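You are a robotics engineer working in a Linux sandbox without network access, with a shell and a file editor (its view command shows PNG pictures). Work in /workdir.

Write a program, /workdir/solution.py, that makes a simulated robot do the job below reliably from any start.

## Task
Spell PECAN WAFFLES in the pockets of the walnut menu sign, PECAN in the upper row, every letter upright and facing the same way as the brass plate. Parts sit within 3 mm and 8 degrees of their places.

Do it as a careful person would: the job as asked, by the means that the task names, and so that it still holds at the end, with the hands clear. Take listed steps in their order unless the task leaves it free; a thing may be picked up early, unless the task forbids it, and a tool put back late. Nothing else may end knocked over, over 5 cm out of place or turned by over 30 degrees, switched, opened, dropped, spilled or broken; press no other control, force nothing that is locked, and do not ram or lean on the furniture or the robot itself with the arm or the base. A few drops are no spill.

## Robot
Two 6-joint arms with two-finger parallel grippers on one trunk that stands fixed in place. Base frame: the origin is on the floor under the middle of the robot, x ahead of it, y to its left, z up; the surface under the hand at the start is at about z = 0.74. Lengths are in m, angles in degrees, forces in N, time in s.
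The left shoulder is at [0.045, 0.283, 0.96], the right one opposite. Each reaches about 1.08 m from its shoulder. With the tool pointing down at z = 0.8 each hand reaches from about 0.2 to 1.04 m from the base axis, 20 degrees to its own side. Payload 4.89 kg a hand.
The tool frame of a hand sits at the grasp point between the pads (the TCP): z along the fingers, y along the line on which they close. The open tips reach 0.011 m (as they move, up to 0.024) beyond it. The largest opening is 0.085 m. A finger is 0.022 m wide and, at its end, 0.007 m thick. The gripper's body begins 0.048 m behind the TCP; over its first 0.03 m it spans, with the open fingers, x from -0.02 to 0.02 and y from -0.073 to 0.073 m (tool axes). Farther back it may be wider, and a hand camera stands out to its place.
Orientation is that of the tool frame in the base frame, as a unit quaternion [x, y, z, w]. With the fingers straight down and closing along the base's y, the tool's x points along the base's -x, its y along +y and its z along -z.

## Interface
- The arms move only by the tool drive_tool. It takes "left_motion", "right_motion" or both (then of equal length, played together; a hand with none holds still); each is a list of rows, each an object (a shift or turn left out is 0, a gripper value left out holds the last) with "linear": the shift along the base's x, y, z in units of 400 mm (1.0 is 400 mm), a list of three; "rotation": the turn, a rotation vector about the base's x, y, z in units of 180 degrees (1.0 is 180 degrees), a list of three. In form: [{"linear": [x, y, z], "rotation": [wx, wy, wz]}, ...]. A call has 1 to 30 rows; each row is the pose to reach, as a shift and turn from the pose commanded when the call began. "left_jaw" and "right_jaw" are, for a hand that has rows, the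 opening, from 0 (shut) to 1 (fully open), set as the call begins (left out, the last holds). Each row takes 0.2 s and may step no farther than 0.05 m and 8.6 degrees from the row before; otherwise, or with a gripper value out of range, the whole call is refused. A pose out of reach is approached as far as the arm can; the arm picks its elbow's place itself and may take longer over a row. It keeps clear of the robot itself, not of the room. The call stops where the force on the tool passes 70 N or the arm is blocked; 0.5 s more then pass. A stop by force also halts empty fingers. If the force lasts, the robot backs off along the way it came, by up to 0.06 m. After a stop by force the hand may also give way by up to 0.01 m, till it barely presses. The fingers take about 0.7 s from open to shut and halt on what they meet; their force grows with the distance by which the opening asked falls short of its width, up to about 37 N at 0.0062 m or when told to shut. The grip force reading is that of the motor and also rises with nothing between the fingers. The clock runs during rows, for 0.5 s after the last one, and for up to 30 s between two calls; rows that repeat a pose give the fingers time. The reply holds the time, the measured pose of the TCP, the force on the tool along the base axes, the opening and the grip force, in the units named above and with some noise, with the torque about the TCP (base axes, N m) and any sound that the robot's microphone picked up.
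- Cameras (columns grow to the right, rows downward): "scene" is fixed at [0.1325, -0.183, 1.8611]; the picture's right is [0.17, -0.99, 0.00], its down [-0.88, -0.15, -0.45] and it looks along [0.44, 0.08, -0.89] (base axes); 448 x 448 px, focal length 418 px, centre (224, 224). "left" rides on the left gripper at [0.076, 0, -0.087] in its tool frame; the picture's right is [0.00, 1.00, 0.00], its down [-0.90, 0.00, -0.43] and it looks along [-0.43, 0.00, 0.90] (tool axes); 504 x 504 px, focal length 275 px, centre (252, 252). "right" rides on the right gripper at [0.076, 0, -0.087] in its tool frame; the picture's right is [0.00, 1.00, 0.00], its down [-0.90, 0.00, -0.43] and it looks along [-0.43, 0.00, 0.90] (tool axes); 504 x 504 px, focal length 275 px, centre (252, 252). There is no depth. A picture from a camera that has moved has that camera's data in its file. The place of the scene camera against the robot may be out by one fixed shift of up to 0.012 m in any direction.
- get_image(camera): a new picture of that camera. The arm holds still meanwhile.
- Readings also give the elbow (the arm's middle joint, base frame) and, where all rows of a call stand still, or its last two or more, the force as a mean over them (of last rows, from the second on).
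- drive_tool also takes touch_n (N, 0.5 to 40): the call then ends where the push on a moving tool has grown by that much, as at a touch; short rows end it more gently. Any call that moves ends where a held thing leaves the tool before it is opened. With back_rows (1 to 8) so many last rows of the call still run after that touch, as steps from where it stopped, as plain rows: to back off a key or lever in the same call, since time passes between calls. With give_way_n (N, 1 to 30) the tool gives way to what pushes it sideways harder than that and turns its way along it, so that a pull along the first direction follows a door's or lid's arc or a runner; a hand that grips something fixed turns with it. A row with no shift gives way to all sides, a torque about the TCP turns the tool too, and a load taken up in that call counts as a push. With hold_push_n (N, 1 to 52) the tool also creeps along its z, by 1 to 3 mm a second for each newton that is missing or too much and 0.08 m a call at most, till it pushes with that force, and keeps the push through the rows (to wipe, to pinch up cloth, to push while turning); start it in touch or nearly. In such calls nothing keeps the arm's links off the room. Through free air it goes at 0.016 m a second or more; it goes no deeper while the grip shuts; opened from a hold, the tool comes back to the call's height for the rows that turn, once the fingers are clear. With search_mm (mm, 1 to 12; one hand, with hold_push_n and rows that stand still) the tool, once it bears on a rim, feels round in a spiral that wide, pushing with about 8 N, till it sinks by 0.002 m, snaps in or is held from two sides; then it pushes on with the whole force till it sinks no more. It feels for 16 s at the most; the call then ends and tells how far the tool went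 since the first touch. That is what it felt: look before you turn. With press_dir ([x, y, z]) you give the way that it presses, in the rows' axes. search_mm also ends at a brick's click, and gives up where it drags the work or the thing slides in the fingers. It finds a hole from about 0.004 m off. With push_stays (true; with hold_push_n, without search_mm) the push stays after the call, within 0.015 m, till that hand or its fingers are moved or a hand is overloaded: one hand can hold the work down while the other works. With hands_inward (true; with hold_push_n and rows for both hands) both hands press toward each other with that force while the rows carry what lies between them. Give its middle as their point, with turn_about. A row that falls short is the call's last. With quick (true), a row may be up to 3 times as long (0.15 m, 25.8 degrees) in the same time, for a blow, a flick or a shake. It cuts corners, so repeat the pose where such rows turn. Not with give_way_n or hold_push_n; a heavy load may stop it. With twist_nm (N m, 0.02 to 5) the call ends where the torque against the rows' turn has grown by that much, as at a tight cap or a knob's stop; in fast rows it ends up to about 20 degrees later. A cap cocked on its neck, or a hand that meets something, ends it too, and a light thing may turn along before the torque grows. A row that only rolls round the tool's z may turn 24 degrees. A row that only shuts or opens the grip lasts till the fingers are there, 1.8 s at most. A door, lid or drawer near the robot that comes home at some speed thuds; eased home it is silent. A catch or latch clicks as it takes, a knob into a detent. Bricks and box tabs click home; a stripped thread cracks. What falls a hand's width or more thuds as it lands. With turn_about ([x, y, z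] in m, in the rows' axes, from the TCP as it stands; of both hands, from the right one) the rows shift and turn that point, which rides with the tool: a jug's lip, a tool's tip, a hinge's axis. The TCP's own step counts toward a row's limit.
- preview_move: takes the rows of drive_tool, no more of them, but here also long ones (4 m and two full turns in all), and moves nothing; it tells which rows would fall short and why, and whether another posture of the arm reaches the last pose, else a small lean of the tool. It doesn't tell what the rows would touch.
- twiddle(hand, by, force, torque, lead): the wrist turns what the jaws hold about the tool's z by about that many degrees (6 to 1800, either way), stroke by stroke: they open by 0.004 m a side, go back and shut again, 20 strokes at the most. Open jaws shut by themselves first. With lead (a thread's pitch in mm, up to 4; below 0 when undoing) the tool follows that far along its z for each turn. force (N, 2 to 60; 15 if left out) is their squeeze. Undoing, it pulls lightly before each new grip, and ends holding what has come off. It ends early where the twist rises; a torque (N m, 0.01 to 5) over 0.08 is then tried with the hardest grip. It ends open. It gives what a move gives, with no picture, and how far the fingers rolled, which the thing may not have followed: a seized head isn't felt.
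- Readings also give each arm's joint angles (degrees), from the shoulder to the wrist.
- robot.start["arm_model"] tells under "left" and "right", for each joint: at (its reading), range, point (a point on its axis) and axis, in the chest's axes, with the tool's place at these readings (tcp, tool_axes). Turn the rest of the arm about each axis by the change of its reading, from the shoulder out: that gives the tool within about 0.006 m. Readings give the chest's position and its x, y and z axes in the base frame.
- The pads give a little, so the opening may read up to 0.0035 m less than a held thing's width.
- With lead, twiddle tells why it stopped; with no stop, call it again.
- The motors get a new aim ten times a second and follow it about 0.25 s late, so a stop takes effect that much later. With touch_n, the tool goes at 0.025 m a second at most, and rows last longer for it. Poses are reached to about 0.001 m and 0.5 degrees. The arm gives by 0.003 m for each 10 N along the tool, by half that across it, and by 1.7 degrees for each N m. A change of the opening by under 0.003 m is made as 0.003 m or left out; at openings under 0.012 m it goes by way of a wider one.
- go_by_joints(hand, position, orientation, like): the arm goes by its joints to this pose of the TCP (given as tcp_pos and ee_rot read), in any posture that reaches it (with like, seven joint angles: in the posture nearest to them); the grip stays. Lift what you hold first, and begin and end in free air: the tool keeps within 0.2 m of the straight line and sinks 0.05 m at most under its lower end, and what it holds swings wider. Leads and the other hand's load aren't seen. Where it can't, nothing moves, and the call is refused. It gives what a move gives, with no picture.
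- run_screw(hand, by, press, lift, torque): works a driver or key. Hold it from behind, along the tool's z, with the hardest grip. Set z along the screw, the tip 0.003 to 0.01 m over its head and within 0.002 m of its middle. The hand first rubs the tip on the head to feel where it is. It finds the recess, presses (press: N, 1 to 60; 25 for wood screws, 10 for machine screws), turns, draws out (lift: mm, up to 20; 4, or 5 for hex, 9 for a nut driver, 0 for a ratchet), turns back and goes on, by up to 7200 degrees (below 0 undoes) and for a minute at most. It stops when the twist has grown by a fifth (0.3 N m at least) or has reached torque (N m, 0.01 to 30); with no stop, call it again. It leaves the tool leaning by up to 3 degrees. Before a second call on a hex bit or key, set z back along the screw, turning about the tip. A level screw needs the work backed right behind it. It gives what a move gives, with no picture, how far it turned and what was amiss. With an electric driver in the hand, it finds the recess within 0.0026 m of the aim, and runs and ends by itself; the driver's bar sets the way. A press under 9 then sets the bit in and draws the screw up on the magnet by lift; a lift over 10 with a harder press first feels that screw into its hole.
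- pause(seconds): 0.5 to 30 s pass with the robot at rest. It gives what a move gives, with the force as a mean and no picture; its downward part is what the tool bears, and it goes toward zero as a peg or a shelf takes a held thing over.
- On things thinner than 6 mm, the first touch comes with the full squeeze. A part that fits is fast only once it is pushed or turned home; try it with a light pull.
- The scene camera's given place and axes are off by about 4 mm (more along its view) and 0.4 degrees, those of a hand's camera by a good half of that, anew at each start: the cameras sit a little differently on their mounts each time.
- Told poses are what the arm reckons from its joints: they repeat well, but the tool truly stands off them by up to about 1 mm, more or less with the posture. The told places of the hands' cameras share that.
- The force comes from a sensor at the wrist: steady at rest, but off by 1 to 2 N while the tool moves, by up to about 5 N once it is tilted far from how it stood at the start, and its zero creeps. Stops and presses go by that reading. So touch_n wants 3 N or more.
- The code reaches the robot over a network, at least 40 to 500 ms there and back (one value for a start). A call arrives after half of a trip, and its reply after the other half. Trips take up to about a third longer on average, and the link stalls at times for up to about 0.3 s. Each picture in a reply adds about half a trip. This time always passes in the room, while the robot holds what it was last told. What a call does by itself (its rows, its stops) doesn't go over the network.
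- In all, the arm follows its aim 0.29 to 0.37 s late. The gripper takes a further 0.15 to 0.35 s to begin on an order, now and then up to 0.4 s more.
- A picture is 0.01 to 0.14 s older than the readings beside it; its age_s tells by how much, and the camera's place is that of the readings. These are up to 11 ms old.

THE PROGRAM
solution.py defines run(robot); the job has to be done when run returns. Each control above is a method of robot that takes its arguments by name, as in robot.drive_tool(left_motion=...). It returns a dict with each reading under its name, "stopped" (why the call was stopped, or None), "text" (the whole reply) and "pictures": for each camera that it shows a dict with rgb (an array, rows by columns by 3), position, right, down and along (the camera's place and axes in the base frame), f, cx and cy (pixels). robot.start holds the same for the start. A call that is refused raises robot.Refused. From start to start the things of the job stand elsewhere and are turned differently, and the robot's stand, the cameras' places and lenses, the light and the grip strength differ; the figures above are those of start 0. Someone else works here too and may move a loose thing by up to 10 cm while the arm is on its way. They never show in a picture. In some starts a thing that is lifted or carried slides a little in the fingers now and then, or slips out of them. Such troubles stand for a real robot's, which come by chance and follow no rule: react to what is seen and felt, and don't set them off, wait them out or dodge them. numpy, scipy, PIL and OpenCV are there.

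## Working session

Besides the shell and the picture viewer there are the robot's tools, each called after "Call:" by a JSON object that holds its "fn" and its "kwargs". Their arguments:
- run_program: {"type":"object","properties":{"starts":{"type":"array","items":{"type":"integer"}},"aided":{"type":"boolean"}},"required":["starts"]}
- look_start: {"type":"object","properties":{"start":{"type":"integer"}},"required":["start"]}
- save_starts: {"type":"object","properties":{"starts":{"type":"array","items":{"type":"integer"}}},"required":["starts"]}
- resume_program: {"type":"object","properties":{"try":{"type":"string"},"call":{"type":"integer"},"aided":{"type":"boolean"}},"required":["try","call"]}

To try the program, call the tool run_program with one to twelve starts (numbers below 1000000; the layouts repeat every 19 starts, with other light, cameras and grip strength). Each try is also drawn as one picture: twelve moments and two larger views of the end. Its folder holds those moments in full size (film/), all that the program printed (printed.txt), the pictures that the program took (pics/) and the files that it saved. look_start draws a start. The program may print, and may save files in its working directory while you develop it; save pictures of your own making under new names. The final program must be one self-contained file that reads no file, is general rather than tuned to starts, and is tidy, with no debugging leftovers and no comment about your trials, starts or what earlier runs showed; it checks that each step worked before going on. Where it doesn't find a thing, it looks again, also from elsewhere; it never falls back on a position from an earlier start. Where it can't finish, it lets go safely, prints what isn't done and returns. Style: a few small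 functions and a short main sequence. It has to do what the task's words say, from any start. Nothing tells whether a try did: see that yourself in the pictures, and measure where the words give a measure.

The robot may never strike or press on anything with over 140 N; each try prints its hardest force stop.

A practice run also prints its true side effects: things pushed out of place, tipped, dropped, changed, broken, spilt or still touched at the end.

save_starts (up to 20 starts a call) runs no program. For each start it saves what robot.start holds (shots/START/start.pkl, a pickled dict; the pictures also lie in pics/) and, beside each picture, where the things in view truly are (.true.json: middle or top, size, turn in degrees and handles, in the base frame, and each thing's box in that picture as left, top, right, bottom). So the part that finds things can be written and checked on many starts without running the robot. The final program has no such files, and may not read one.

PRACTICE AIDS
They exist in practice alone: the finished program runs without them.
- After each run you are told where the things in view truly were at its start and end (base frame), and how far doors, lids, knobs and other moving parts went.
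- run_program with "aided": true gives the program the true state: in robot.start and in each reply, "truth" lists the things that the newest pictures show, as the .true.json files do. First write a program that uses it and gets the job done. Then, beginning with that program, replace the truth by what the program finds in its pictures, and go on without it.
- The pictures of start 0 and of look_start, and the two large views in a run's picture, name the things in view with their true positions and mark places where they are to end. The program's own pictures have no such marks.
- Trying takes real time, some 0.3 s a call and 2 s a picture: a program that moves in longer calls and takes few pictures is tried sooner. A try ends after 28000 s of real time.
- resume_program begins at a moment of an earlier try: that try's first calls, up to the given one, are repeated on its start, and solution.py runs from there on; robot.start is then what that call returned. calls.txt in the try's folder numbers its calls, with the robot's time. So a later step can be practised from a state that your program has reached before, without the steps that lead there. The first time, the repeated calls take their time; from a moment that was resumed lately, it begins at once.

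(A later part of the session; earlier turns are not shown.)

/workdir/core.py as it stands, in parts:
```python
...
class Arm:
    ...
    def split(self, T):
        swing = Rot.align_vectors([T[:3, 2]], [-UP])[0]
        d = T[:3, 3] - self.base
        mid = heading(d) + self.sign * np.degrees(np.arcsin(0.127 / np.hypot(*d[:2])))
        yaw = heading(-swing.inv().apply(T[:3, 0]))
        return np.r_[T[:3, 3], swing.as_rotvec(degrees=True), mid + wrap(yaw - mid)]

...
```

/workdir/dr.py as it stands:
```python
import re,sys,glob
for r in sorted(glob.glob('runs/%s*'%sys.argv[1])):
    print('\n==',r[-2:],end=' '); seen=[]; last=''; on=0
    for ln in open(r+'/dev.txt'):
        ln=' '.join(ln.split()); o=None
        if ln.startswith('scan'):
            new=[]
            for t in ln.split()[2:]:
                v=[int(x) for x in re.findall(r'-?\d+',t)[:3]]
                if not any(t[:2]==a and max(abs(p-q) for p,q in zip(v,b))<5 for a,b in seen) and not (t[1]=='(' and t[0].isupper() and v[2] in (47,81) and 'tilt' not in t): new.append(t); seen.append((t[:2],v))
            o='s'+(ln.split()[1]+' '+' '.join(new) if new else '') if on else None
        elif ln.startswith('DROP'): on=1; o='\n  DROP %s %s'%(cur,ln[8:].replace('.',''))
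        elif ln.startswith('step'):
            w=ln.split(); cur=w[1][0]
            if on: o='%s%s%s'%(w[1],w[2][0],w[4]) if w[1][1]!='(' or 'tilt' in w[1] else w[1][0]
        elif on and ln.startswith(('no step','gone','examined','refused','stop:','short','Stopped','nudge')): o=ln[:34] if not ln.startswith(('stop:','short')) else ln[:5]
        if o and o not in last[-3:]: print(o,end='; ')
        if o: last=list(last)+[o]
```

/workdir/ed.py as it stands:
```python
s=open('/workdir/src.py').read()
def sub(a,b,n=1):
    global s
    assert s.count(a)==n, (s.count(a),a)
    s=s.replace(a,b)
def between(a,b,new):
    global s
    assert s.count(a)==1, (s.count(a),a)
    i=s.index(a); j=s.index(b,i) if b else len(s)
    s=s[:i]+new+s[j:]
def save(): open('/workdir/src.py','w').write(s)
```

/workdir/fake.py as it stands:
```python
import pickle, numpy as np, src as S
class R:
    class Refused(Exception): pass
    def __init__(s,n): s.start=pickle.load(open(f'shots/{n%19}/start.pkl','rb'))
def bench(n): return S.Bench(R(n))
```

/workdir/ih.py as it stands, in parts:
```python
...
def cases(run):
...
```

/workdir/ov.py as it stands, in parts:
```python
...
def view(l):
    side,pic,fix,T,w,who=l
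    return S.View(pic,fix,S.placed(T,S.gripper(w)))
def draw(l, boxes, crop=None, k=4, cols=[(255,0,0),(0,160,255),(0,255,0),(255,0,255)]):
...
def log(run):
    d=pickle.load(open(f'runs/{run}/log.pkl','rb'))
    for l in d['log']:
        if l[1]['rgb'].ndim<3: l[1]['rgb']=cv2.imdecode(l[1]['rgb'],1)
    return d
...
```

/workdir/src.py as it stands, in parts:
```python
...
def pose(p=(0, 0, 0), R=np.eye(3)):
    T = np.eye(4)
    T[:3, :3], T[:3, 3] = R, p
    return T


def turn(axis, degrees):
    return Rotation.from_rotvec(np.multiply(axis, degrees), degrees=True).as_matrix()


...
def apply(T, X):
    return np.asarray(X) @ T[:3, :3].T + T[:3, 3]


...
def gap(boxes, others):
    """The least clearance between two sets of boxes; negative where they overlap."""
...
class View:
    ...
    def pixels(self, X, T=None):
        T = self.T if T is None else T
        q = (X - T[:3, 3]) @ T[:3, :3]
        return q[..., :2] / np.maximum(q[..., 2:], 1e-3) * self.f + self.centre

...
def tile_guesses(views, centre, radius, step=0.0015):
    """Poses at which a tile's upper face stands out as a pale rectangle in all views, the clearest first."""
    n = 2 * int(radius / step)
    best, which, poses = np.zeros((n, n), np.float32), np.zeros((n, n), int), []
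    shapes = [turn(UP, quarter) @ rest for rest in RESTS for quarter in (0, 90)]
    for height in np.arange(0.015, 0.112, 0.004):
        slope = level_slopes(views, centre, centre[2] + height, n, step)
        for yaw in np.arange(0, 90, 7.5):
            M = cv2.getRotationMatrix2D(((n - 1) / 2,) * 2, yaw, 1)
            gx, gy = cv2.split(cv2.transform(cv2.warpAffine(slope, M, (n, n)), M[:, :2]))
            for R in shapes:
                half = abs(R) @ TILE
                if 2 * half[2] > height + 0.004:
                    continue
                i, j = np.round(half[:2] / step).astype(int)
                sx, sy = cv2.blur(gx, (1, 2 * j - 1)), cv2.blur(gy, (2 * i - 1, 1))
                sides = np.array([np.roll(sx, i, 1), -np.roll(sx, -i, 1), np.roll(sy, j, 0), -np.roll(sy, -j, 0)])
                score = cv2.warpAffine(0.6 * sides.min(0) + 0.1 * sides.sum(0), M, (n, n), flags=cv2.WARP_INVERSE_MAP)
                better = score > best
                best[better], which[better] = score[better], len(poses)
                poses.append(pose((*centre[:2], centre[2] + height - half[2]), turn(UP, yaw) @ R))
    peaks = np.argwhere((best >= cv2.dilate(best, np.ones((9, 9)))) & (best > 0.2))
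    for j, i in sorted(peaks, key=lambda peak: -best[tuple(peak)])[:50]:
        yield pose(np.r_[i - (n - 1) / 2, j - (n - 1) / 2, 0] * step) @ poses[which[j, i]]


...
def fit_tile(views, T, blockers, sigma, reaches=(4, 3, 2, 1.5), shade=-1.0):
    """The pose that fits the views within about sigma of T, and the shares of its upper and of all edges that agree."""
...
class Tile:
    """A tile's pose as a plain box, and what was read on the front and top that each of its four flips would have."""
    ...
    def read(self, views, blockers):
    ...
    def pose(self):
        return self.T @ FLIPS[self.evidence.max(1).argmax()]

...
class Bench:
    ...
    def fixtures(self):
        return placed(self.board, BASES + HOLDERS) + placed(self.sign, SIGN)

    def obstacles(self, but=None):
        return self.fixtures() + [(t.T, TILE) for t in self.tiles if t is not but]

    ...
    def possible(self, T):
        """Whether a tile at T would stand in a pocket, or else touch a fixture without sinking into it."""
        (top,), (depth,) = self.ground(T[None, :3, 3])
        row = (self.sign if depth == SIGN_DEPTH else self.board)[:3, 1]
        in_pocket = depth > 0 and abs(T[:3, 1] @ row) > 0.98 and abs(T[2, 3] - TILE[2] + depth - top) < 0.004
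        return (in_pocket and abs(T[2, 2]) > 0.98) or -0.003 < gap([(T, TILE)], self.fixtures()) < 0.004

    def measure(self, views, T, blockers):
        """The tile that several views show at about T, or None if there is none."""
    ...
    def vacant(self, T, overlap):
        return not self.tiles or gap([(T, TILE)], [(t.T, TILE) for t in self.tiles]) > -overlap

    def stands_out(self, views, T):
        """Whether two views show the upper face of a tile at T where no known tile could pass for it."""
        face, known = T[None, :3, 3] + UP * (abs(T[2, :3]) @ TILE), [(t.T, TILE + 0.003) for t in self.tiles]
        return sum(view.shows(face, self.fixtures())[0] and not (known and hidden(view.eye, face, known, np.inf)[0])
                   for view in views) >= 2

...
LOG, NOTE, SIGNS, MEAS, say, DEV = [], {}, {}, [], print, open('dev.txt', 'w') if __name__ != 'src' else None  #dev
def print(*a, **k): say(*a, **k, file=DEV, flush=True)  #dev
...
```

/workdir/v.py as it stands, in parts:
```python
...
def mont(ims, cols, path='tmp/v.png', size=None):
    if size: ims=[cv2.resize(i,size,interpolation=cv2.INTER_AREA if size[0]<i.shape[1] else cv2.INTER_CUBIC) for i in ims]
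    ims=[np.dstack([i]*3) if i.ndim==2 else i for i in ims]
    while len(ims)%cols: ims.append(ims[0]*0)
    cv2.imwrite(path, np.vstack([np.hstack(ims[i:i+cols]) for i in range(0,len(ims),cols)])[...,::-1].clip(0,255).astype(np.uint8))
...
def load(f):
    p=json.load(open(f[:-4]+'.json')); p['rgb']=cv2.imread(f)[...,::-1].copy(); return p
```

View /workdir/runs/019_start58/film.png

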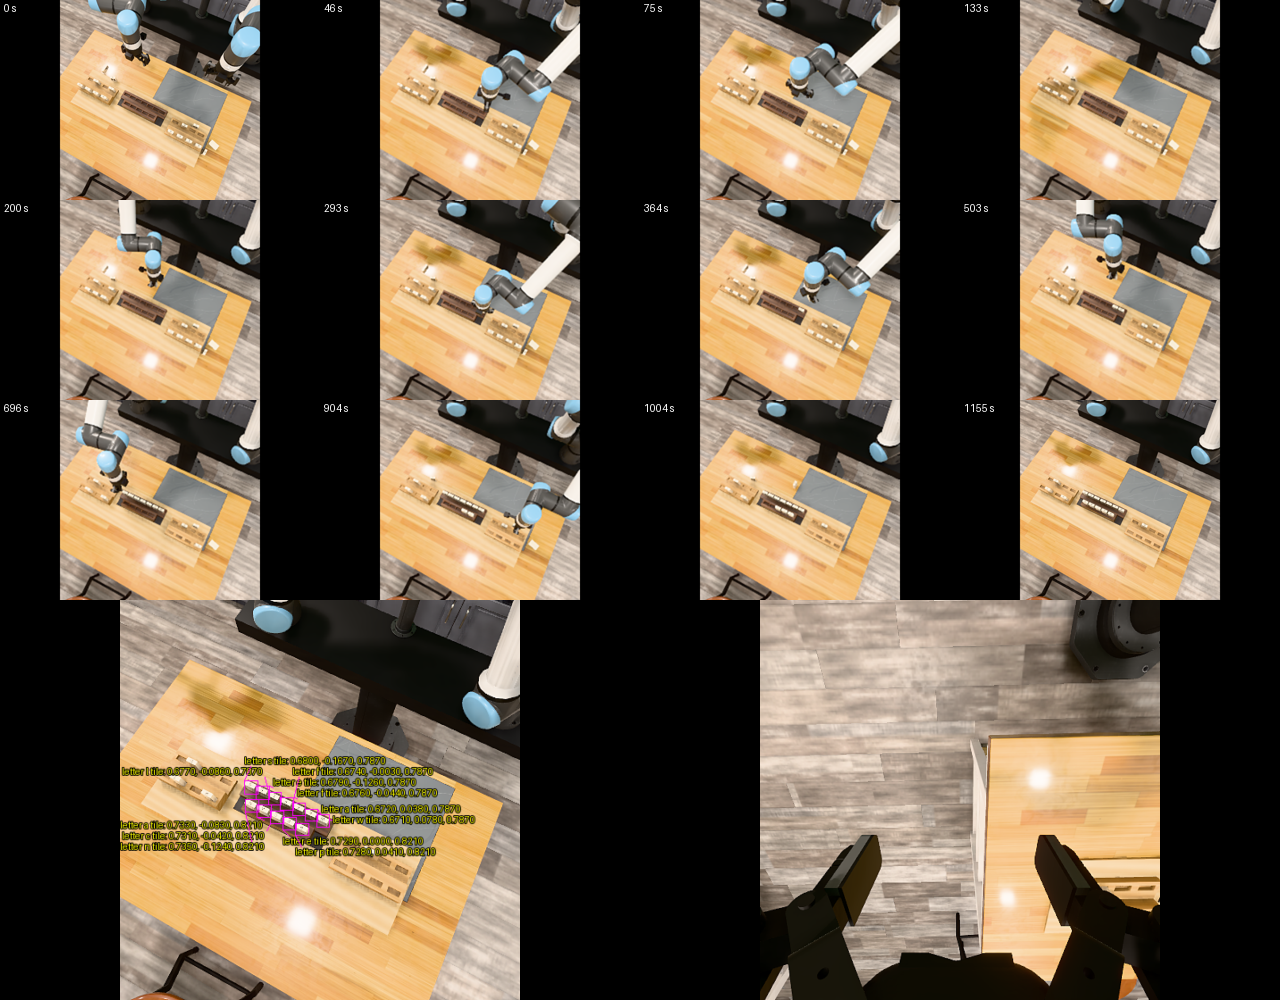

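```bash
cd /workdir && cp solution.py solution_v3_clean.py && ls runs/019_start58 runs/019_start58/pics | head -20; ls -la runs/018*/log.pkl runs/017*/log.pkl runs/016*/log.pkl; cat v.py; python3 dr.py 018 | cut -c1-600
```

```text
runs/019_start58:
calls.txt
film
film.png
pics
printed.txt
solution.py

runs/019_start58/pics:
000_left.json
000_left.png
000_right.json
000_right.png
000_scene.json
000_scene.png
004_right.json
004_right.png
006_right.json
006_right.png
009_right.json
-rw-r--r-- 1 agent agent 28359452 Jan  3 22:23 runs/016_start39/log.pkl
-rw-r--r-- 1 agent agent 21151203 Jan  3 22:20 runs/016_start40/log.pkl
-rw-r--r-- 1 agent agent 22197331 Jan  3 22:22 runs/016_start42/log.pkl
-rw-r--r-- 1 agent agent 11838425 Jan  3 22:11 runs/016_start43/log.pkl
-rw-r--r-- 1 agent agent 23569334 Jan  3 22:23 runs/016_start46/log.pkl
-rw-r--r-- 1 agent agent 22918383 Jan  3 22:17 runs/016_start47/log.pkl
-rw-r--r-- 1 agent agent 22647325 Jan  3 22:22 runs/016_start49/log.pkl
-rw-r--r-- 1 agent agent 29114835 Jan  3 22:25 runs/016_start53/log.pkl
-rw-r--r-- 1 agent agent 17144641 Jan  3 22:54 runs/017_start41/log.pkl
-rw-r--r-- 1 agent agent 21673687 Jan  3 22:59 runs/017_start43/log.pkl
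-rw-r--r-- 1 agent agent 20983051 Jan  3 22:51 runs/017_start44/log.pkl
-rw-r--r-- 1 agent agent 19677833 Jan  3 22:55 runs/017_start45/log.pkl
-rw-r--r-- 1 agent agent 19845999 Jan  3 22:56 runs/017_start48/log.pkl
-rw-r--r-- 1 agent agent 19773467 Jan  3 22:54 runs/017_start50/log.pkl
-rw-r--r-- 1 agent agent 26325102 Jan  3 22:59 runs/017_start51/log.pkl
-rw-r--r-- 1 agent agent 21857467 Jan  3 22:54 runs/017_start52/log.pkl
-rw-r--r-- 1 agent agent 23058578 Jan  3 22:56 runs/017_start54/log.pkl
-rw-r--r-- 1 agent agent 24705279 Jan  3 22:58 runs/017_start55/log.pkl
-rw-r--r-- 1 agent agent 18149556 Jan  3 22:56 runs/017_start56/log.pkl
-rw-r--r-- 1 agent agent 32000539 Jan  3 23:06 runs/017_start57/log.pkl
-rw-r--r-- 1 agent agent 39454330 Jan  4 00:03 runs/018_start41/log.pkl
-rw-r--r-- 1 agent agent 46662820 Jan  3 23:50 runs/018_start44/log.pkl
-rw-r--r-- 1 agent agent 39268510 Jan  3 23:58 runs/018_start45/log.pkl
-rw-r--r-- 1 agent agent 33600121 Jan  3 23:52 runs/018_start48/log.pkl
-rw-r--r-- 1 agent agent 95416684 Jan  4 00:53 runs/018_start50/log.pkl
-rw-r--r-- 1 agent agent 59931455 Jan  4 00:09 runs/018_start52/log.pkl
import sys, cv2, numpy as np
def mont(ims, cols, path='tmp/v.png', size=None):
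    if size: ims=[cv2.resize(i,size,interpolation=cv2.INTER_AREA if size[0]<i.shape[1] else cv2.INTER_CUBIC) for i in ims]
    ims=[np.dstack([i]*3) if i.ndim==2 else i for i in ims]
    while len(ims)%cols: ims.append(ims[0]*0)
    cv2.imwrite(path, np.vstack([np.hstack(ims[i:i+cols]) for i in range(0,len(ims),cols)])[...,::-1].clip(0,255).astype(np.uint8))
import json, glob
def load(f):
    p=json.load(open(f[:-4]+'.json')); p['rgb']=cv2.imread(f)[...,::-1].copy(); return p

== 41 
  DROP W [ 31 -224 185]; s#30 W=(-110,-272,11,tilt5); W=(-110,-272,11,tilt5)r42; W=(-170,0,7)r46; W; A; F; 
  DROP F [ 1 103 184]; s#50 f>(-138,113,17); examined f>(-138,113,17); examined F>(-139,114,17); F>(-139,114,17)l20; F>(-170,1,17)r23; F; L; E; S; 
  DROP S [ -6 -161 184]; s#80 a_(-143,-243,7); examined A_(9,482,7); examined S_(-143,-241,7); S_(-143,-241,7)r47; S; P; E; C; 
  DROP C [-58 412 184]; s#103 A_(9,485,7) a_(-86,370,15); examined C_(-86,371,15); C_(-86,371,15)l28; C; 
  DROP C [-34 0 185]; s; A_(9,485,7)l47; A; N; 
  DROP N [ -83 -445 184]; s#173 n_(-80,-436,15,tilt14); examined N_(-80,-437,15,tilt14); N_(-80,-437,15,tilt14)r47; N; s; 
== 44 
  DROP A [-44 218 185]; s#34 a_(26,148,19); A; F; L; E; S; P; C; stop:; s; 
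  DROP C [-24 149 186]; examined a_(27,148,19); examined a_(27,147,19); examined a_(26,149,19); no step a_(26,149,19); s; no step a_(25,150,19); no step a_(25,149,19); N; 
== 45 
  DROP E [ -2 45 184]; s#50 E(-4,46,61); E; S; 
  DROP S [ -29 -123 183]; s; examined A_(-73,459,7); s#65 N(-107,-419,27); s#77 A_(-71,461,7); P; E; 
  DROP E [ 59 389 184]; s#119 E=(67,390,59); E=(67,390,59)l42; 
  DROP E [-84 141 184]; s#125 E=(-94,119,13,tilt14); E=(-94,119,13,tilt14)l46; E; 
  DROP E [-50 25 184]; s#134 a_(-109,4,12,tilt6); examined f_(-109,3,12,tilt6); f_(-109,3,12,tilt6)l47; examined E(-168,1,27); E; C; A_(-70,461,7)l47; A; N; s; 
== 48 
  DROP A [-137 118 184]; s#71 a>(-76,231,25); examined A>(-77,232,25); A>(-77,232,25)l23; A; N; 
  DROP N [ 12 -106 185]; s; 
== 50 
  DROP W [ 11 -108 185]; gone j>(-29,-55,51) [0.3 0.27]; s; examined a_(-122,-368,7); examined N_(-119,-365,7); s#36 N_(-119,-366,7) P(-99,-436,27); s; A; F; 
  DROP F [-25 47 185]; s#90 f=(-28,-43,41); f=(-28,-43,41)r29; F=(-29,-44,41)r29; L; 
  DROP L [-26 -73 185]; s; s#116 l<(-30,-119,51); gone l<(-30,-119,51) [0.48 0.42]; examined l<(-30,-119,51); E; 
  DROP E [-127 -23 185]; s#170 E=(-311,-27,7); 
  DROP E [ 24 370 185]; gone A(-47,387,35) [0.1 0.24]; s#176 E=(-83,376,20,tilt6); E=(-311,-27,7)r46; E; stop:; refused 4; S; 
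  DROP S [-148 149 185]; s#205 E(-171,-2,27) y_(-181,166,7); examined y_(-183,166,7); examined S_(-179,166,7); S_(-179,166,7)r47; S; stop:; refused 4; 
  DROP S [-73 -22 185]; s#224 S(-74,-22,35); stop:; refused 4; s#235 a_(-181,138,7); P; 
  DROP P [-101 -436 185]; s#241 a_(-223,-489,7); examined a_(-183,139,7); examined S_(-179,138,7); examined P_(-226,-489,7); P_(-226,-489,7)r47; 
  DROP P [-196 -448 185]; s#250 a_(-212,-502,7); examined P_(-211,-500,7); P_(-211,-500,7)r47; 
  DROP P [-214 -469 185]; s; s#269 S_(-180,138,7); E; 
  DROP E [-94 16 185]; s#311 a_(-151,-22,7); E=(-82,376,19,tilt5)r35; 
  DROP E [-129 134 185]; s#317 E=(-241,63,7); E=(-241,63,7)r46; E; C; examined e_(-150,-21,7); s; s#337 e_(-149,-22,7); s#345 a_(-121,396,7); examined a_(-123,396,7); examined A_(-119,395,7); A_(-119,395,7)l47; s#353 A_(-121,396,7); A_(-121,396,7)l47; 
  DROP A [-158 24 185]; s#359 A=(-120,179,7); A=(-120,179,7)r46; A; 
  DROP A [-122 -164 185]; s#368 a_(-141,-119,7); examined A_(-141,-121,7); A_(-141,-121,7)r47; A; 
  DROP A [ 15 -50 185]; gone F(-27,-1,47) [0.13 0.39]; s#378 a_(-13,-14,82,tilt9); examined A_(-13,-12,82,tilt9); A_(-13,-12,82,tilt9)r28; A; N_(-121,-368,7)r30; N_(-170,-200,7)r47; N; stop:; refused 3; 
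  DROP N [ -87 -151 185]; s#406 N=(-113,-62,13,tilt14); N=(-113,-62,13,tilt14)r50; N=(-170,-200,7)r46; N; stop:; refused 3; s#422 e_(-153,-17,7); 
== 52 
  DROP A [-29 89 185]; s#34 A=(-15,40,41); A=(-15,40,41)r50; A=(-170,2,7)r46; A; F; stop:; s#54 F=(-61,184,15); no step F=(-61,184,15); s; no step F=(-60,183,15); no step F=(-59,183,15); no step F=(-60,183,15); L; E; 
  DROP E [-87 -49 185]; s#95 a_(-121,-82,7); 
  DROP E [ 2 344 185]; s; examined A_(11,469,7); examined e_(-120,-79,7); examined e_(-121,-79,7); examined e_(-119,-80,7); e_(-119,-80,7)r47; examined E(-170,-2,27); E; S; P; s#125 O(-8,-331,41) N(-62,-314,35); s; s#137 A_(10,469,7); s#141 T(63,-331,69); s#153 a_(-52,357,27,tilt17); examined a_(-54,357,27,tilt17); examined l_(-52,357,27,tilt17); l_(-52,357,27,tilt17)l30; 
  DROP l [-95 241 185]; gone C(-65,241,35) [0.2 0.14]; s#162 c(-38,247,36,tilt21); examined C(-37,248,36,tilt21); s; s#175 C(-39,248,37,tilt21) a_(-333,272,7); examined e_(-332,271,7); examined e_(-332,273,7); examined e_(-332,272,7); e_(-332,272,7)l30; stop:; s#184 a_(-174,-4,7); examined a_(-175,-1,7); examined e_(-175,-6,7); examined e_(-176,-6,7); e_(-176,-6,7)r47; examined E(-170,-1,27); E; C(-37,247,37,tilt21)l1; s; C(-37,246,36,tilt22)l3; A_(10,471,7)l47; A; stop:; s#214 R(63,-221,69) A(-71,-21,35); N; s; 
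```

```bash
cd /workdir && for n in 41 44 45 48 50 52; do echo == $n; grep -nE 'scan|DROP|LOST' runs/018_start$n/dev.txt | cut -c1-70 | awk -F'scan' '{if(NF>1){split($2,a," "); printf "%s ", a[1]} else {sub(/^[0-9]+: +/,""); gsub(/ +/," "); printf "\n%s | ", $0}}' | cut -c1-200 | grep -v '^DROP'; done
```

```text
== 41
#18 #24 
LOST [ 0.686 -0.235 0.926] 0.0 | #30 
LOST [0.614 0.085 0.925] 0.0 | #50 
LOST [ 0.641 -0.178 0.925] 0.0 | #80 
LOST [0.515 0.384 0.925] 0.0 | #103 
LOST [ 0.592 -0.021 0.925] 0.0 | #113 #117 #121 #125 #128 #132 #136 #140 #144 #148 #152 #156 #160 
LOST [ 0.601 -0.468 0.925] 0.0 | #173 #187 
== 44
#18 #24 
LOST [0.63 0.225 0.924] 0.0 | #34 
LOST [0.621 0.249 0.924] 0.0 | #72 
LOST [0.642 0.154 0.925] 0.0 | #78 #83 #87 #91 #95 #99 #103 #107 #111 #115 #119 #123 #127 #133 #137 #141 #145 #149 #153 #157 #161 #171 
== 45
#18 #24 
LOST [0.693 0.054 0.925] 0.0 | #50 
LOST [ 0.674 -0.114 0.924] 0.0 | #60 #65 #69 #73 #77 #81 #85 #89 #93 #97 #101 #105 #109 
LOST [0.741 0.4 0.925] 0.0 | #119 
LOST [0.608 0.147 0.925] 0.0 | #125 
LOST [0.647 0.032 0.925] 0.0 | #134 #166 
== 48
#18 #24 
LOST [0.537 0.13 0.925] 0.0 | #71 
LOST [ 0.685 -0.094 0.926] 0.0 | #85 #89 #93 #97 #101 #105 #109 #113 #117 #121 #125 #129 #133 #139 
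== 50
#18 #24 
LOST [ 0.649 -0.311 0.925] 0.0 | #30 #36 #40 #44 #48 #52 #56 #60 #64 #68 #72 #76 #80 
LOST [ 0.645 -0.152 0.925] 0.0 | #90 
LOST [ 0.62 -0.27 0.925] 0.0 | #108 #112 #116 #121 #125 #129 #133 #137 #141 #145 #149 #153 #157 #161 
LOST [ 0.53 -0.2 0.925] 0.0 | #170 
LOST [0.757 0.154 0.924] 0.0 | #176 
LOST [ 0.545 -0.027 0.925] 0.0 | #205 
LOST [ 0.584 -0.21 0.925] 0.0 | #224 
LOST [0.535 0.013 0.925] 0.0 | #235 
LOST [ 0.476 -0.612 0.925] 0.0 | #241 
LOST [ 0.38 -0.604 0.925] 0.0 | #250 
LOST [ 0.358 -0.621 0.924] 0.0 | #257 #261 #265 #269 #273 #277 #281 #285 #289 #293 #297 #301 #305 
LOST [ 0.572 -0.169 0.925] 0.0 | #311 
LOST [ 0.56 -0.047 0.925] 0.0 | #317 #333 #337 #341 #345 #353 
LOST [ 0.509 -0.148 0.925] 0.0 | #359 
LOST [ 0.507 -0.34 0.925] 0.0 | #368 
LOST [ 0.665 -0.255 0.926] 0.0 | #378 
LOST [ 0.545 -0.333 0.925] 0.0 | #406 #422 
== 52
#18 #24 
LOST [0.729 0.041 0.925] 0.0 | #34 
LOST [ 0.752 -0.008 0.925] 0.0 | #54 #58 #62 #66 #70 #74 #78 #82 
LOST [ 0.702 -0.105 0.925] 0.0 | #95 
LOST [0.702 0.298 0.925] 0.0 | #101 #125 #129 #133 #137 #141 #145 #149 #153 
LOST [0.631 0.176 0.925] 0.0 | #162 #167 #171 #175 
LOST [ 0.612 -0.077 0.801] 0.0 | #184 #201 
LOST [ 0.749 -0.074 0.925] 0.0 | #214 #228 
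```

```bash
cd /workdir && cat > cases.py <<'E'
from ov import *
import fake, os
CASES=[(41,113,'C',(0.549,0.044,0.769)),(44,72,'C',(0.684,0.244,0.788)),(45,60,'S',(0.674,-0.121,0.787)),(48,85,'N',(0.656,-0.09,0.82)),(50,30,'W',(0.649,-0.311,0.835)),(50,108,'L',(0.608,-0.313,0.787)),(44,34,'A',None),(52,54,'F',None)]
if not os.path.exists('tmp/cases.pkl'):
    out={}
    for n in sorted({c[0] for c in CASES}):
        d=log('018_start%d'%n)
        for c in CASES:
            if c[0]==n:
                k=[i for i in d['signs'] if i<=c[1]]
                sign=d['signs'][max(k)][1] if k else d['board']
                out[c[:2]]=dict(log=d['log'][c[1]-3:c[1]+1],sign=sign,board=d['board'])
    pickle.dump(out,open('tmp/cases.pkl','wb'))
D=pickle.load(open('tmp/cases.pkl','rb'))
def point(c):
    d=D[c[:2]]
    return np.array(c[3]) if c[3] else S.apply(d['sign'],{'A':(.026,.148,.019),'F':(-.061,.184,.015)}[c[2]])
def crop(l,p,boxes=(),r=36,k=3):
    u,v=np.clip(view(l).pixels(p).astype(int),r,504-r)
    return draw(l,boxes,(u-r,v-r,2*r,2*r),k)
if __name__=='__main__':
    mont([crop(l,point(c),r=42,k=2) for c in CASES for l in D[c[:2]]['log']],8)
E
python3 cases.py
```

```text
(no output)
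```

View /workdir/tmp/v.png

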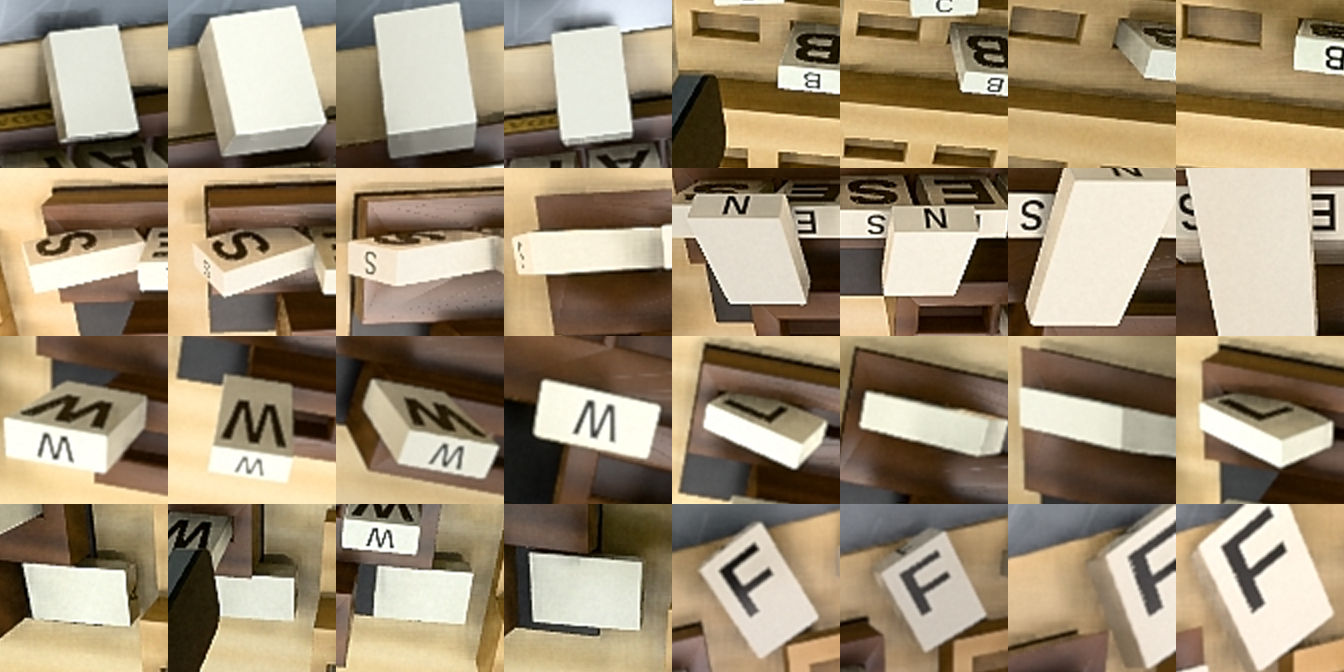

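```bash
cd /workdir && sed -i "s/(44,72,'C'/(44,78,'C'/" cases.py && rm tmp/cases.pkl && cat > t44.py <<'E'
from cases import *
import time
ims=[]
for c in CASES:
    d=D[c[:2]]; b=fake.bench(c[0]); b.sign,b.board=d['sign'],d['board']; vs=[view(l) for l in d['log']]; p=point(c)
    cen=np.mean([l[3][:3,3] for l in d['log']],0); t0=time.time()
    G=list(S.tile_guesses(vs,(*cen[:2],.74),.2)); t1=time.time()
    print(c[:3],len(G),'%.1fs'%(t1-t0))
    for k,g in enumerate(G):
        t0=time.time(); r=b.measure(vs,g,b.obstacles())
        if np.linalg.norm((g[:3,3]-p)[:2])<.035:
            T,u,o=S.MEAS[-1]; print('   ',k,np.round((g[:3,3]-p)*1e3),abs(g[2,:3]).argmax(),'->',np.round((T[:3,3]-p)*1e3),abs(T[2,:3]).round(2),round(u,2),round(o,2),b.possible(T),bool(r),'%.2fs'%(time.time()-t0))
mont([crop(l,point(c),r=60,k=2) for c in CASES[1:2] for l in D[c[:2]]['log']],4)
E
python3 t44.py; grep -h -B3 -A2 LOST runs/01[67]*/dev.txt | grep -vE 'confirm|sign ' | cut -c1-170
```

```text
(41, 113, 'C') 50 2.0s
    21 [-1.  3. -9.] 0 -> [ 1.  1. -4.] [0.95 0.02 0.3 ] 0.66 0.6 False False 0.01s
    49 [20. 16. 39.] 0 -> [18. 15. 40.] [1.   0.01 0.05] 0.44 0.39 False False 0.02s
(44, 78, 'C') 50 1.9s
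    18 [-1. -1. -0.] 0 -> [-1. -1.  1.] [1.   0.04 0.03] 0.41 0.4 False False 0.02s
    30 [-19.   9.   6.] 1 -> [-19.  11.   3.] [0.07 1.   0.02] 0.46 0.46 False False 0.01s
    35 [-11.  -1. -24.] 2 -> [-12.   2. -24.] [0.   0.06 1.  ] 0.33 0.4 False False 0.01s
    36 [-13.  21. -18.] 1 -> [-13.  21. -18.] [0. 1. 0.] 0.32 0.31 False False 0.02s
    43 [ -8. -24. -36.] 0 -> [ -8. -24. -36.] [1. 0. 0.] 0 0 False False 0.00s
    48 [25. -4. -4.] 0 -> [25. -5.  0.] [1. 0. 0.] 0.25 0.3 False False 0.02s
(45, 60, 'S') 50 1.8s
    9 [ 1. -2. -5.] 1 -> [-0. -2. -1.] [0.   1.   0.06] 0.55 0.53 False False 0.01s
    13 [ -2.  10. -19.] 2 -> [ -1.  11. -17.] [0.   0.02 1.  ] 0.46 0.44 False False 0.01s
    41 [  1. -20. -11.] 2 -> [  0. -18. -14.] [0.03 0.03 1.  ] 0.3 0.26 False False 0.01s
(48, 85, 'N') 50 1.8s
    18 [-2. -1. -8.] 0 -> [ -2.  -0. -11.] [1.   0.04 0.04] 0.4 0.38 True False 0.10s
    27 [ -9.  10. -22.] 1 -> [ -9.  10. -28.] [0. 1. 0.] 0.2 0.29 True False 0.02s
    28 [-12. -13. -22.] 1 -> [-12. -12. -28.] [0. 1. 0.] 0.24 0.48 True False 0.02s
    31 [ 30.  16. -30.] 1 -> [ 30.  16. -30.] [0. 1. 0.] 0 0 False False 0.00s
    44 [-12.  19. -32.] 2 -> [-12.  20. -32.] [0. 0. 1.] 0.51 0.56 True True 0.11s
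(50, 30, 'W') 26 1.9s
    7 [ -1.  -0. -51.] 2 -> [  0.   1. -52.] [0.01 0.05 1.  ] 0.52 0.39 False False 0.01s
    11 [-23.  25. -63.] 2 -> [-22.  25. -64.] [0.03 0.02 1.  ] 0.42 0.48 False False 0.01s
    17 [-16.  31. -73.] 1 -> [-15.  32. -76.] [0.03 1.   0.02] 0.42 0.42 False False 0.01s
    19 [ 11.  13. -19.] 2 -> [ 15.  12. -23.] [0.05 0.05 1.  ] 0.33 0.38 False False 0.01s
(50, 108, 'L') 46 2.1s
    7 [ 2. -1. -5.] 1 -> [ 1. -1. -1.] [0.01 1.   0.07] 0.5 0.42 False False 0.01s
    8 [ 4. -1. -5.] 1 -> [  6.  -2. -10.] [0. 1. 0.] 0.4 0.41 False False 0.02s
    17 [  7.  23. -11.] 2 -> [  5.  21. -10.] [0.01 0.04 1.  ] 0.3 0.28 False False 0.02s
    20 [ -2. -13. -15.] 2 -> [ -3. -11. -14.] [0.02 0.01 1.  ] 0.47 0.49 False False 0.01s
    27 [-20.  20.  33.] 2 -> [-18.  20.  29.] [0.   0.02 1.  ] 0.24 0.31 False False 0.02s
(44, 34, 'A') 41 1.8s
    3 [-2. -1.  2.] 0 -> [ 0. -0.  0.] [1. 0. 0.] 0.98 0.94 True True 0.09s
(52, 54, 'F') 50 1.7s
    2 [ 0. -1.  1.] 0 -> [ 1. -0.  0.] [1. 0. 0.] 0.87 0.73 True True 0.09s
    14 [-21.  27.  69.] 2 -> [-22.  27.  71.] [0.   0.01 1.  ] 0.51 0.31 False False 0.01s
    19 [ 18. -27.  61.] 2 -> [ 18. -28.  63.] [0.03 0.01 1.  ] 0.3 0.3 False False 0.02s
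    33 [-21.  12.  69.] 2 -> [-20.  12.  71.] [0.01 0.   1.  ] 0.32 0.21 False False 0.01s
    34 [ -7. -33.  33.] 2 -> [ -7. -31.  34.] [0.01 0.07 1.  ] 0.29 0.31 False False 0.01s
    38 [  8. -33.  71.] 1 -> [  8. -30.  67.] [0.08 1.   0.03] 0.28 0.32 False False 0.01s
    41 [ -4. -21.  69.] 2 -> [ -5. -21.  72.] [0.03 0.01 1.  ] 0.4 0.33 False False 0.01s
    44 [ 21. -12.  57.] 2 -> [ 22. -12.  58.] [0.03 0.03 1.  ] 0.28 0.25 False False 0.02s
    45 [ 0. 26.  1.] 0 -> [ 2. 26.  0.] [1. 0. 0.] 0.25 0.23 True False 0.02s
     grip 0.034 31.7 [-0.7, -1.2, -1.1] [-0.1  0.2 -0.1]
     stop: hand): the held thing left the tool; the commanded pose is now the measured [  3.3 -55.7  -0.6] [-1.1, 1.2, 1.0]
  LOST [ 0.584 -0.027  0.924] 0.0
scan #65 N(-64,-287,35) W(-29,123,47) A(-29,82,47) F(-28,42,47) F(-28,1,47) L(-28,-41,47) E(-28,-82,47) S(-28,-122,47) P=(-303,-113,7)
  step P=(-303,-113,7) left grip 46 0.034 lean 50 stop up 1 t 439.3
--
     grip 0.0149 29.3 [-0.4, 0.0, -0.1] [ 0.2 -0.5  0.3]
     stop: hand): the held thing left the tool; the commanded pose is now the measured [  0.8 -27.5   0. ] [-0.2, -0.9, -0.4]
  LOST [0.677 0.006 0.925] 0.0
scan #30 B(-14,277,41) F(58,277,69) E(58,333,69) C(-70,206,35) F(58,221,69) W>(-18,112,51)
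  step W>(-18,112,51) left grip 23 0.015 lean 50 stop up 1 t 165.8
--
     grip 0.034 33.7 [-0.5, 0.9, 1.4] [-0.1  0.3  0.3]
     stop: and): the held thing left the tool; the commanded pose is now the measured  [ 48.8 230.2   0. ] [-0.2, 1.0, 1.4]
  LOST [0.529 0.114 0.925] 0.0
scan #74 B(-13,277,41) W(-28,122,47) A(-28,82,47) F(-28,40,47) P(29,82,81) C>(-74,144,25)
  step C>(-74,144,25) right grip 52 0.054 lean 0 stop up 0 t 506.8
--
     grip 0.0147 33.5 [0.4, 0.9, 0.7] [ 0.6 -0.3  0.1]
     stop: and): the held thing left the tool; the commanded pose is now the measured  [-1.184e+02  1.510e+01 -1.000e-01] [0.2, 0.4, 0.2]
  LOST [ 0.555 -0.145  0.925] 0.0
scan #91 W(-28,123,47) A(-29,82,47) F(-28,41,47) F(-28,0,47) L(-28,-41,47) E(-29,-81,47) S(-29,-123,47) P(29,82,81) E(28,41,81) f_(-250,-160,7)
```

View /workdir/tmp/v.png

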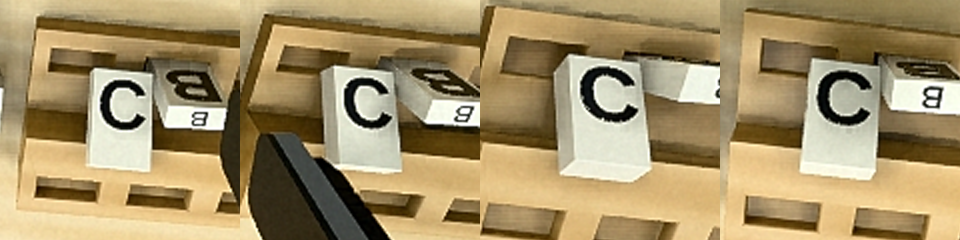

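```bash
cd /workdir && cat > scans.py <<'E'
from ov import *
import fake,re,glob,os,time
def scans(run):
    d=log(run); n=int(run.split('start')[1])
    for m in re.finditer(r'scan #(\d+)(.*)',open(f'runs/{run}/dev.txt').read()):
        i=int(m[1]); k=6 if i in d['signs'] or i<=24 else 4
        L=[l for l in d['log'][i-k+1:i+1] if l[5]=='views_from']
        ks=[j for j in d['signs'] if j<=i]
        b=fake.bench(n); b.board=d['board']; b.sign=d['signs'][max(ks)][1] if ks else d['board']
        cen=np.r_[np.mean([l[3][:2,3] for l in L],0),.74]
        yield i,b,L,cen,0.3 if i<=24 else 0.2
E
cat > t45.py <<'E'
from scans import *
cv2.setNumThreads(1)
out=[]
for run in sys.argv[2:]:
    for i,b,L,cen,r in scans(run):
        if len(L)<3: continue
        vs=[view(l) for l in L]; G=list(S.tile_guesses(vs,cen,r))
        for g in G:
            f=b.vacant(g,.008) and b.measure(vs,g,b.obstacles())
            if f and b.vacant(f.T,.003) and b.stands_out(vs,f.T): b.tiles.append(f); out.append((run,i,0,f.T,*S.MEAS[-1][1:],f.legibility,0,0))
        for g in G:
            if not b.vacant(g,.008): continue
            ax=[a for a in g[:3,:3].T if abs(a[2])<.5]
            fits=[S.fit_tile(vs,S.pose(g[:3,3],S.turn(a,t)@g[:3,:3]),b.obstacles(),[.01]*3+[.3]*3,(5,4,3,2,1.5)) for a in ax for t in (-30,30)]
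            T,u,o=max(fits,key=lambda f:f[2])
            if o>.5 and b.vacant(T,.003) and b.stands_out(vs,T):
                f=S.Tile(T,vs,b.obstacles()); out.append((run,i,1,T,u,o,f.legibility,S.gap([(T,S.TILE)],b.fixtures()),S.gap([(T,S.TILE)],b.obstacles())))
                if o>.7: b.tiles.append(f)
        pickle.dump(out,open('tmp/t45_%s.pkl'%sys.argv[1],'wb'))
E
python3 - <<'E'
from ed import *
sub("np.arange(0.015, 0.112, 0.004)","np.arange(0.015, 0.128, 0.004)"); save()
E
export OMP_NUM_THREADS=1 OPENBLAS_NUM_THREADS=1
(timeout 560 python3 t45.py a 018_start41 018_start44 018_start45 018_start48 > /dev/null &  timeout 560 python3 t45.py b 018_start50 018_start52 >/dev/null; wait)
python3 - <<'E'
import pickle,numpy as np
o=sum([pickle.load(open(f'tmp/t45_{x}.pkl','rb')) for x in 'ab'],[])
print(len({x[:2] for x in o}), np.histogram([x[5] for x in o if not x[2]],np.arange(.3,1.01,.1))[0], np.histogram([x[5] for x in o if x[2]],np.arange(.5,1.01,.05))[0])
for x in o:
    if x[2] and x[5]+x[6]>.66 and -.016<x[7] and x[8]<.006: print(x[0][-2:],x[1],x[3][:3,3].round(3),int(np.degrees(np.arccos(abs(x[3][2,:3]).max()))),np.round(x[4:7],2),np.round(np.array(x[7:])*1e3))
E
```

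```text
160 [  0   3  13  59 198 351 154] [66 37 23 18 17 19  9  9 14 12]
41 18 [0.627 0.069 0.792] 1 [0.83 0.75 0.03] [-14. -14.]
41 113 [0.548 0.045 0.771] 35 [0.98 0.94 0.  ] [1. 1.]
41 113 [ 0.648 -0.223  0.759] 3 [0.78 0.82 0.  ] [-15. -15.]
41 125 [0.582 0.059 0.789] 22 [0.72 0.61 0.12] [-13. -13.]
41 125 [0.548 0.044 0.772] 37 [0.99 0.99 0.  ] [1. 1.]
41 132 [ 0.678 -0.403  0.758] 1 [0.64 0.64 0.04] [-14. -14.]
41 140 [0.549 0.044 0.77 ] 35 [0.99 0.97 0.  ] [-0. -0.]
41 144 [0.562 0.33  0.754] 10 [0.97 0.91 0.  ] [-16. -16.]
44 18 [0.67  0.085 0.791] 1 [0.67 0.71 0.  ] [-15. -15.]
44 34 [0.676 0.036 0.801] 2 [0.72 0.72 0.08] [-14. -14.]
44 78 [0.683 0.243 0.787] 42 [0.84 0.86 0.18] [0. 0.]
44 78 [0.666 0.21  0.758] 6 [0.7  0.7  0.01] [-14. -14.]
44 107 [0.683 0.243 0.787] 41 [0.76 0.71 0.18] [0. 0.]
44 137 [0.683 0.243 0.787] 43 [0.83 0.85 0.18] [-0. -0.]
44 145 [0.683 0.243 0.787] 42 [0.8  0.81 0.18] [-0. -0.]
44 149 [0.685 0.244 0.784] 45 [0.   0.58 0.14] [-6. -6.]
44 153 [0.666 0.21  0.756] 1 [0.96 0.97 0.  ] [-15. -15.]
44 157 [0.683 0.243 0.787] 42 [0.81 0.84 0.18] [-0. -0.]
45 18 [0.706 0.094 0.794] 2 [0.8  0.8  0.05] [-14. -14.]
45 50 [0.691 0.229 0.76 ] 3 [0.64 0.64 0.03] [-13. -13.]
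45 50 [0.698 0.188 0.738] 18 [0.93 0.93 0.  ] [-16. -16.]
45 60 [ 0.674 -0.121  0.788] 25 [0.89 0.89 0.22] [-14. -14.]
45 69 [ 0.675 -0.121  0.787] 26 [0.9  0.92 0.18] [-15. -15.]
45 85 [ 0.675 -0.12   0.787] 24 [0.77 0.64 0.03] [-15. -15.]
45 85 [ 0.713 -0.075  0.792] 1 [0.97 0.83 0.  ] [-14. -14.]
45 89 [0.705 0.095 0.792] 7 [0.97 0.68 0.02] [-13. -13.]
45 93 [0.667 0.349 0.756] 4 [0.93 0.79 0.  ] [-16. -16.]
45 166 [ 0.675 -0.121  0.789] 25 [0.9  0.89 0.16] [-13. -13.]
48 18 [0.686 0.096 0.792] 0 [0.85 0.85 0.03] [-13. -13.]
48 109 [ 0.655 -0.091  0.821] 28 [0.96 0.88 0.14] [-0. -0.]
48 139 [ 0.655 -0.09   0.822] 28 [0.88 0.81 0.14] [0. 0.]
48 139 [0.708 0.19  0.738] 18 [0.9 0.9 0. ] [-15. -15.]
50 40 [ 0.6   -0.241  0.756] 29 [0.89 0.57 0.13] [-15. -15.]
50 44 [ 0.615 -0.191  0.757] 11 [0.92 0.78 0.16] [-15. -15.]
50 60 [ 0.688 -0.123  0.791] 2 [0.85 0.77 0.03] [-14. -14.]
50 108 [ 0.609 -0.309  0.789] 27 [0.97 0.98 0.08] [-13. -13.]
50 108 [ 0.612 -0.407  0.759] 4 [0.68 0.68 0.  ] [-14. -14.]
50 116 [ 0.604 -0.24   0.756] 15 [0.86 0.67 0.16] [-15. -15.]
50 121 [ 0.609 -0.309  0.789] 27 [0.97 0.93 0.13] [-13. -13.]
50 137 [ 0.609 -0.309  0.789] 27 [0.97 0.94 0.05] [-13. -13.]
50 141 [ 0.688 -0.123  0.792] 1 [0.8  0.73 0.03] [-14. -14.]
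50 170 [ 0.609 -0.31   0.788] 27 [0.96 0.97 0.12] [-13. -13.]
50 224 [ 0.608 -0.313  0.788] 20 [0.94 0.95 0.09] [-12. -12.]
50 235 [ 0.64  -0.071  0.757] 5 [0.88 0.71 0.07] [-14. -14.]
50 241 [ 0.576 -0.595  0.758] 2 [0.71 0.71 0.02] [-14. -14.]
50 265 [ 0.609 -0.313  0.788] 22 [0.96 0.96 0.17] [-12. -12.]
50 265 [ 0.605 -0.242  0.759] 5 [0.82 0.77 0.06] [-13. -13.]
50 281 [ 0.608 -0.312  0.788] 22 [0.97 0.91 0.06] [-12. -12.]
50 285 [ 0.685 -0.123  0.79 ] 12 [0.95 0.64 0.07] [-13. -13.]
50 337 [ 0.609 -0.313  0.788] 22 [0.93 0.92 0.1 ] [-13. -13.]
50 341 [ 0.64  -0.072  0.758] 3 [0.94 0.78 0.06] [-14. -14.]
50 359 [ 0.608 -0.313  0.788] 22 [0.97 0.97 0.09] [-12. -12.]
50 368 [ 0.609 -0.313  0.788] 22 [0.98 0.96 0.13] [-13. -13.]
50 368 [ 0.468 -0.539  0.75 ] 2 [0.71 0.68 0.  ] [2. 2.]
50 378 [ 0.608 -0.313  0.788] 22 [0.98 0.97 0.09] [-12. -12.]
50 406 [ 0.608 -0.313  0.788] 23 [0.98 0.98 0.16] [-12. -12.]
50 422 [ 0.608 -0.313  0.788] 22 [0.97 0.95 0.11] [-12. -12.]
50 422 [ 0.702 -0.03   0.737] 17 [0.93 0.93 0.  ] [-15. -15.]
52 54 [0.769 0.048 0.793] 1 [0.71 0.66 0.03] [-14. -14.]
52 54 [0.767 0.143 0.739] 18 [0.79 0.79 0.  ] [-14. -14.]
52 62 [0.768 0.048 0.791] 8 [0.96 0.66 0.03] [-15. -15.]
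52 95 [ 0.821 -0.241  0.759] 3 [0.7  0.75 0.01] [-15. -15.]
52 101 [0.647 0.298 0.766] 20 [0.87 0.88 0.  ] [0. 0.]
52 137 [0.681 0.423 0.75 ] 1 [0.96 0.93 0.01] [2. 2.]
52 137 [0.645 0.299 0.754] 6 [0.73 0.74 0.  ] [-12. -12.]
52 184 [ 0.732 -0.049  0.76 ] 6 [0.88 0.76 0.07] [-13. -13.]
```

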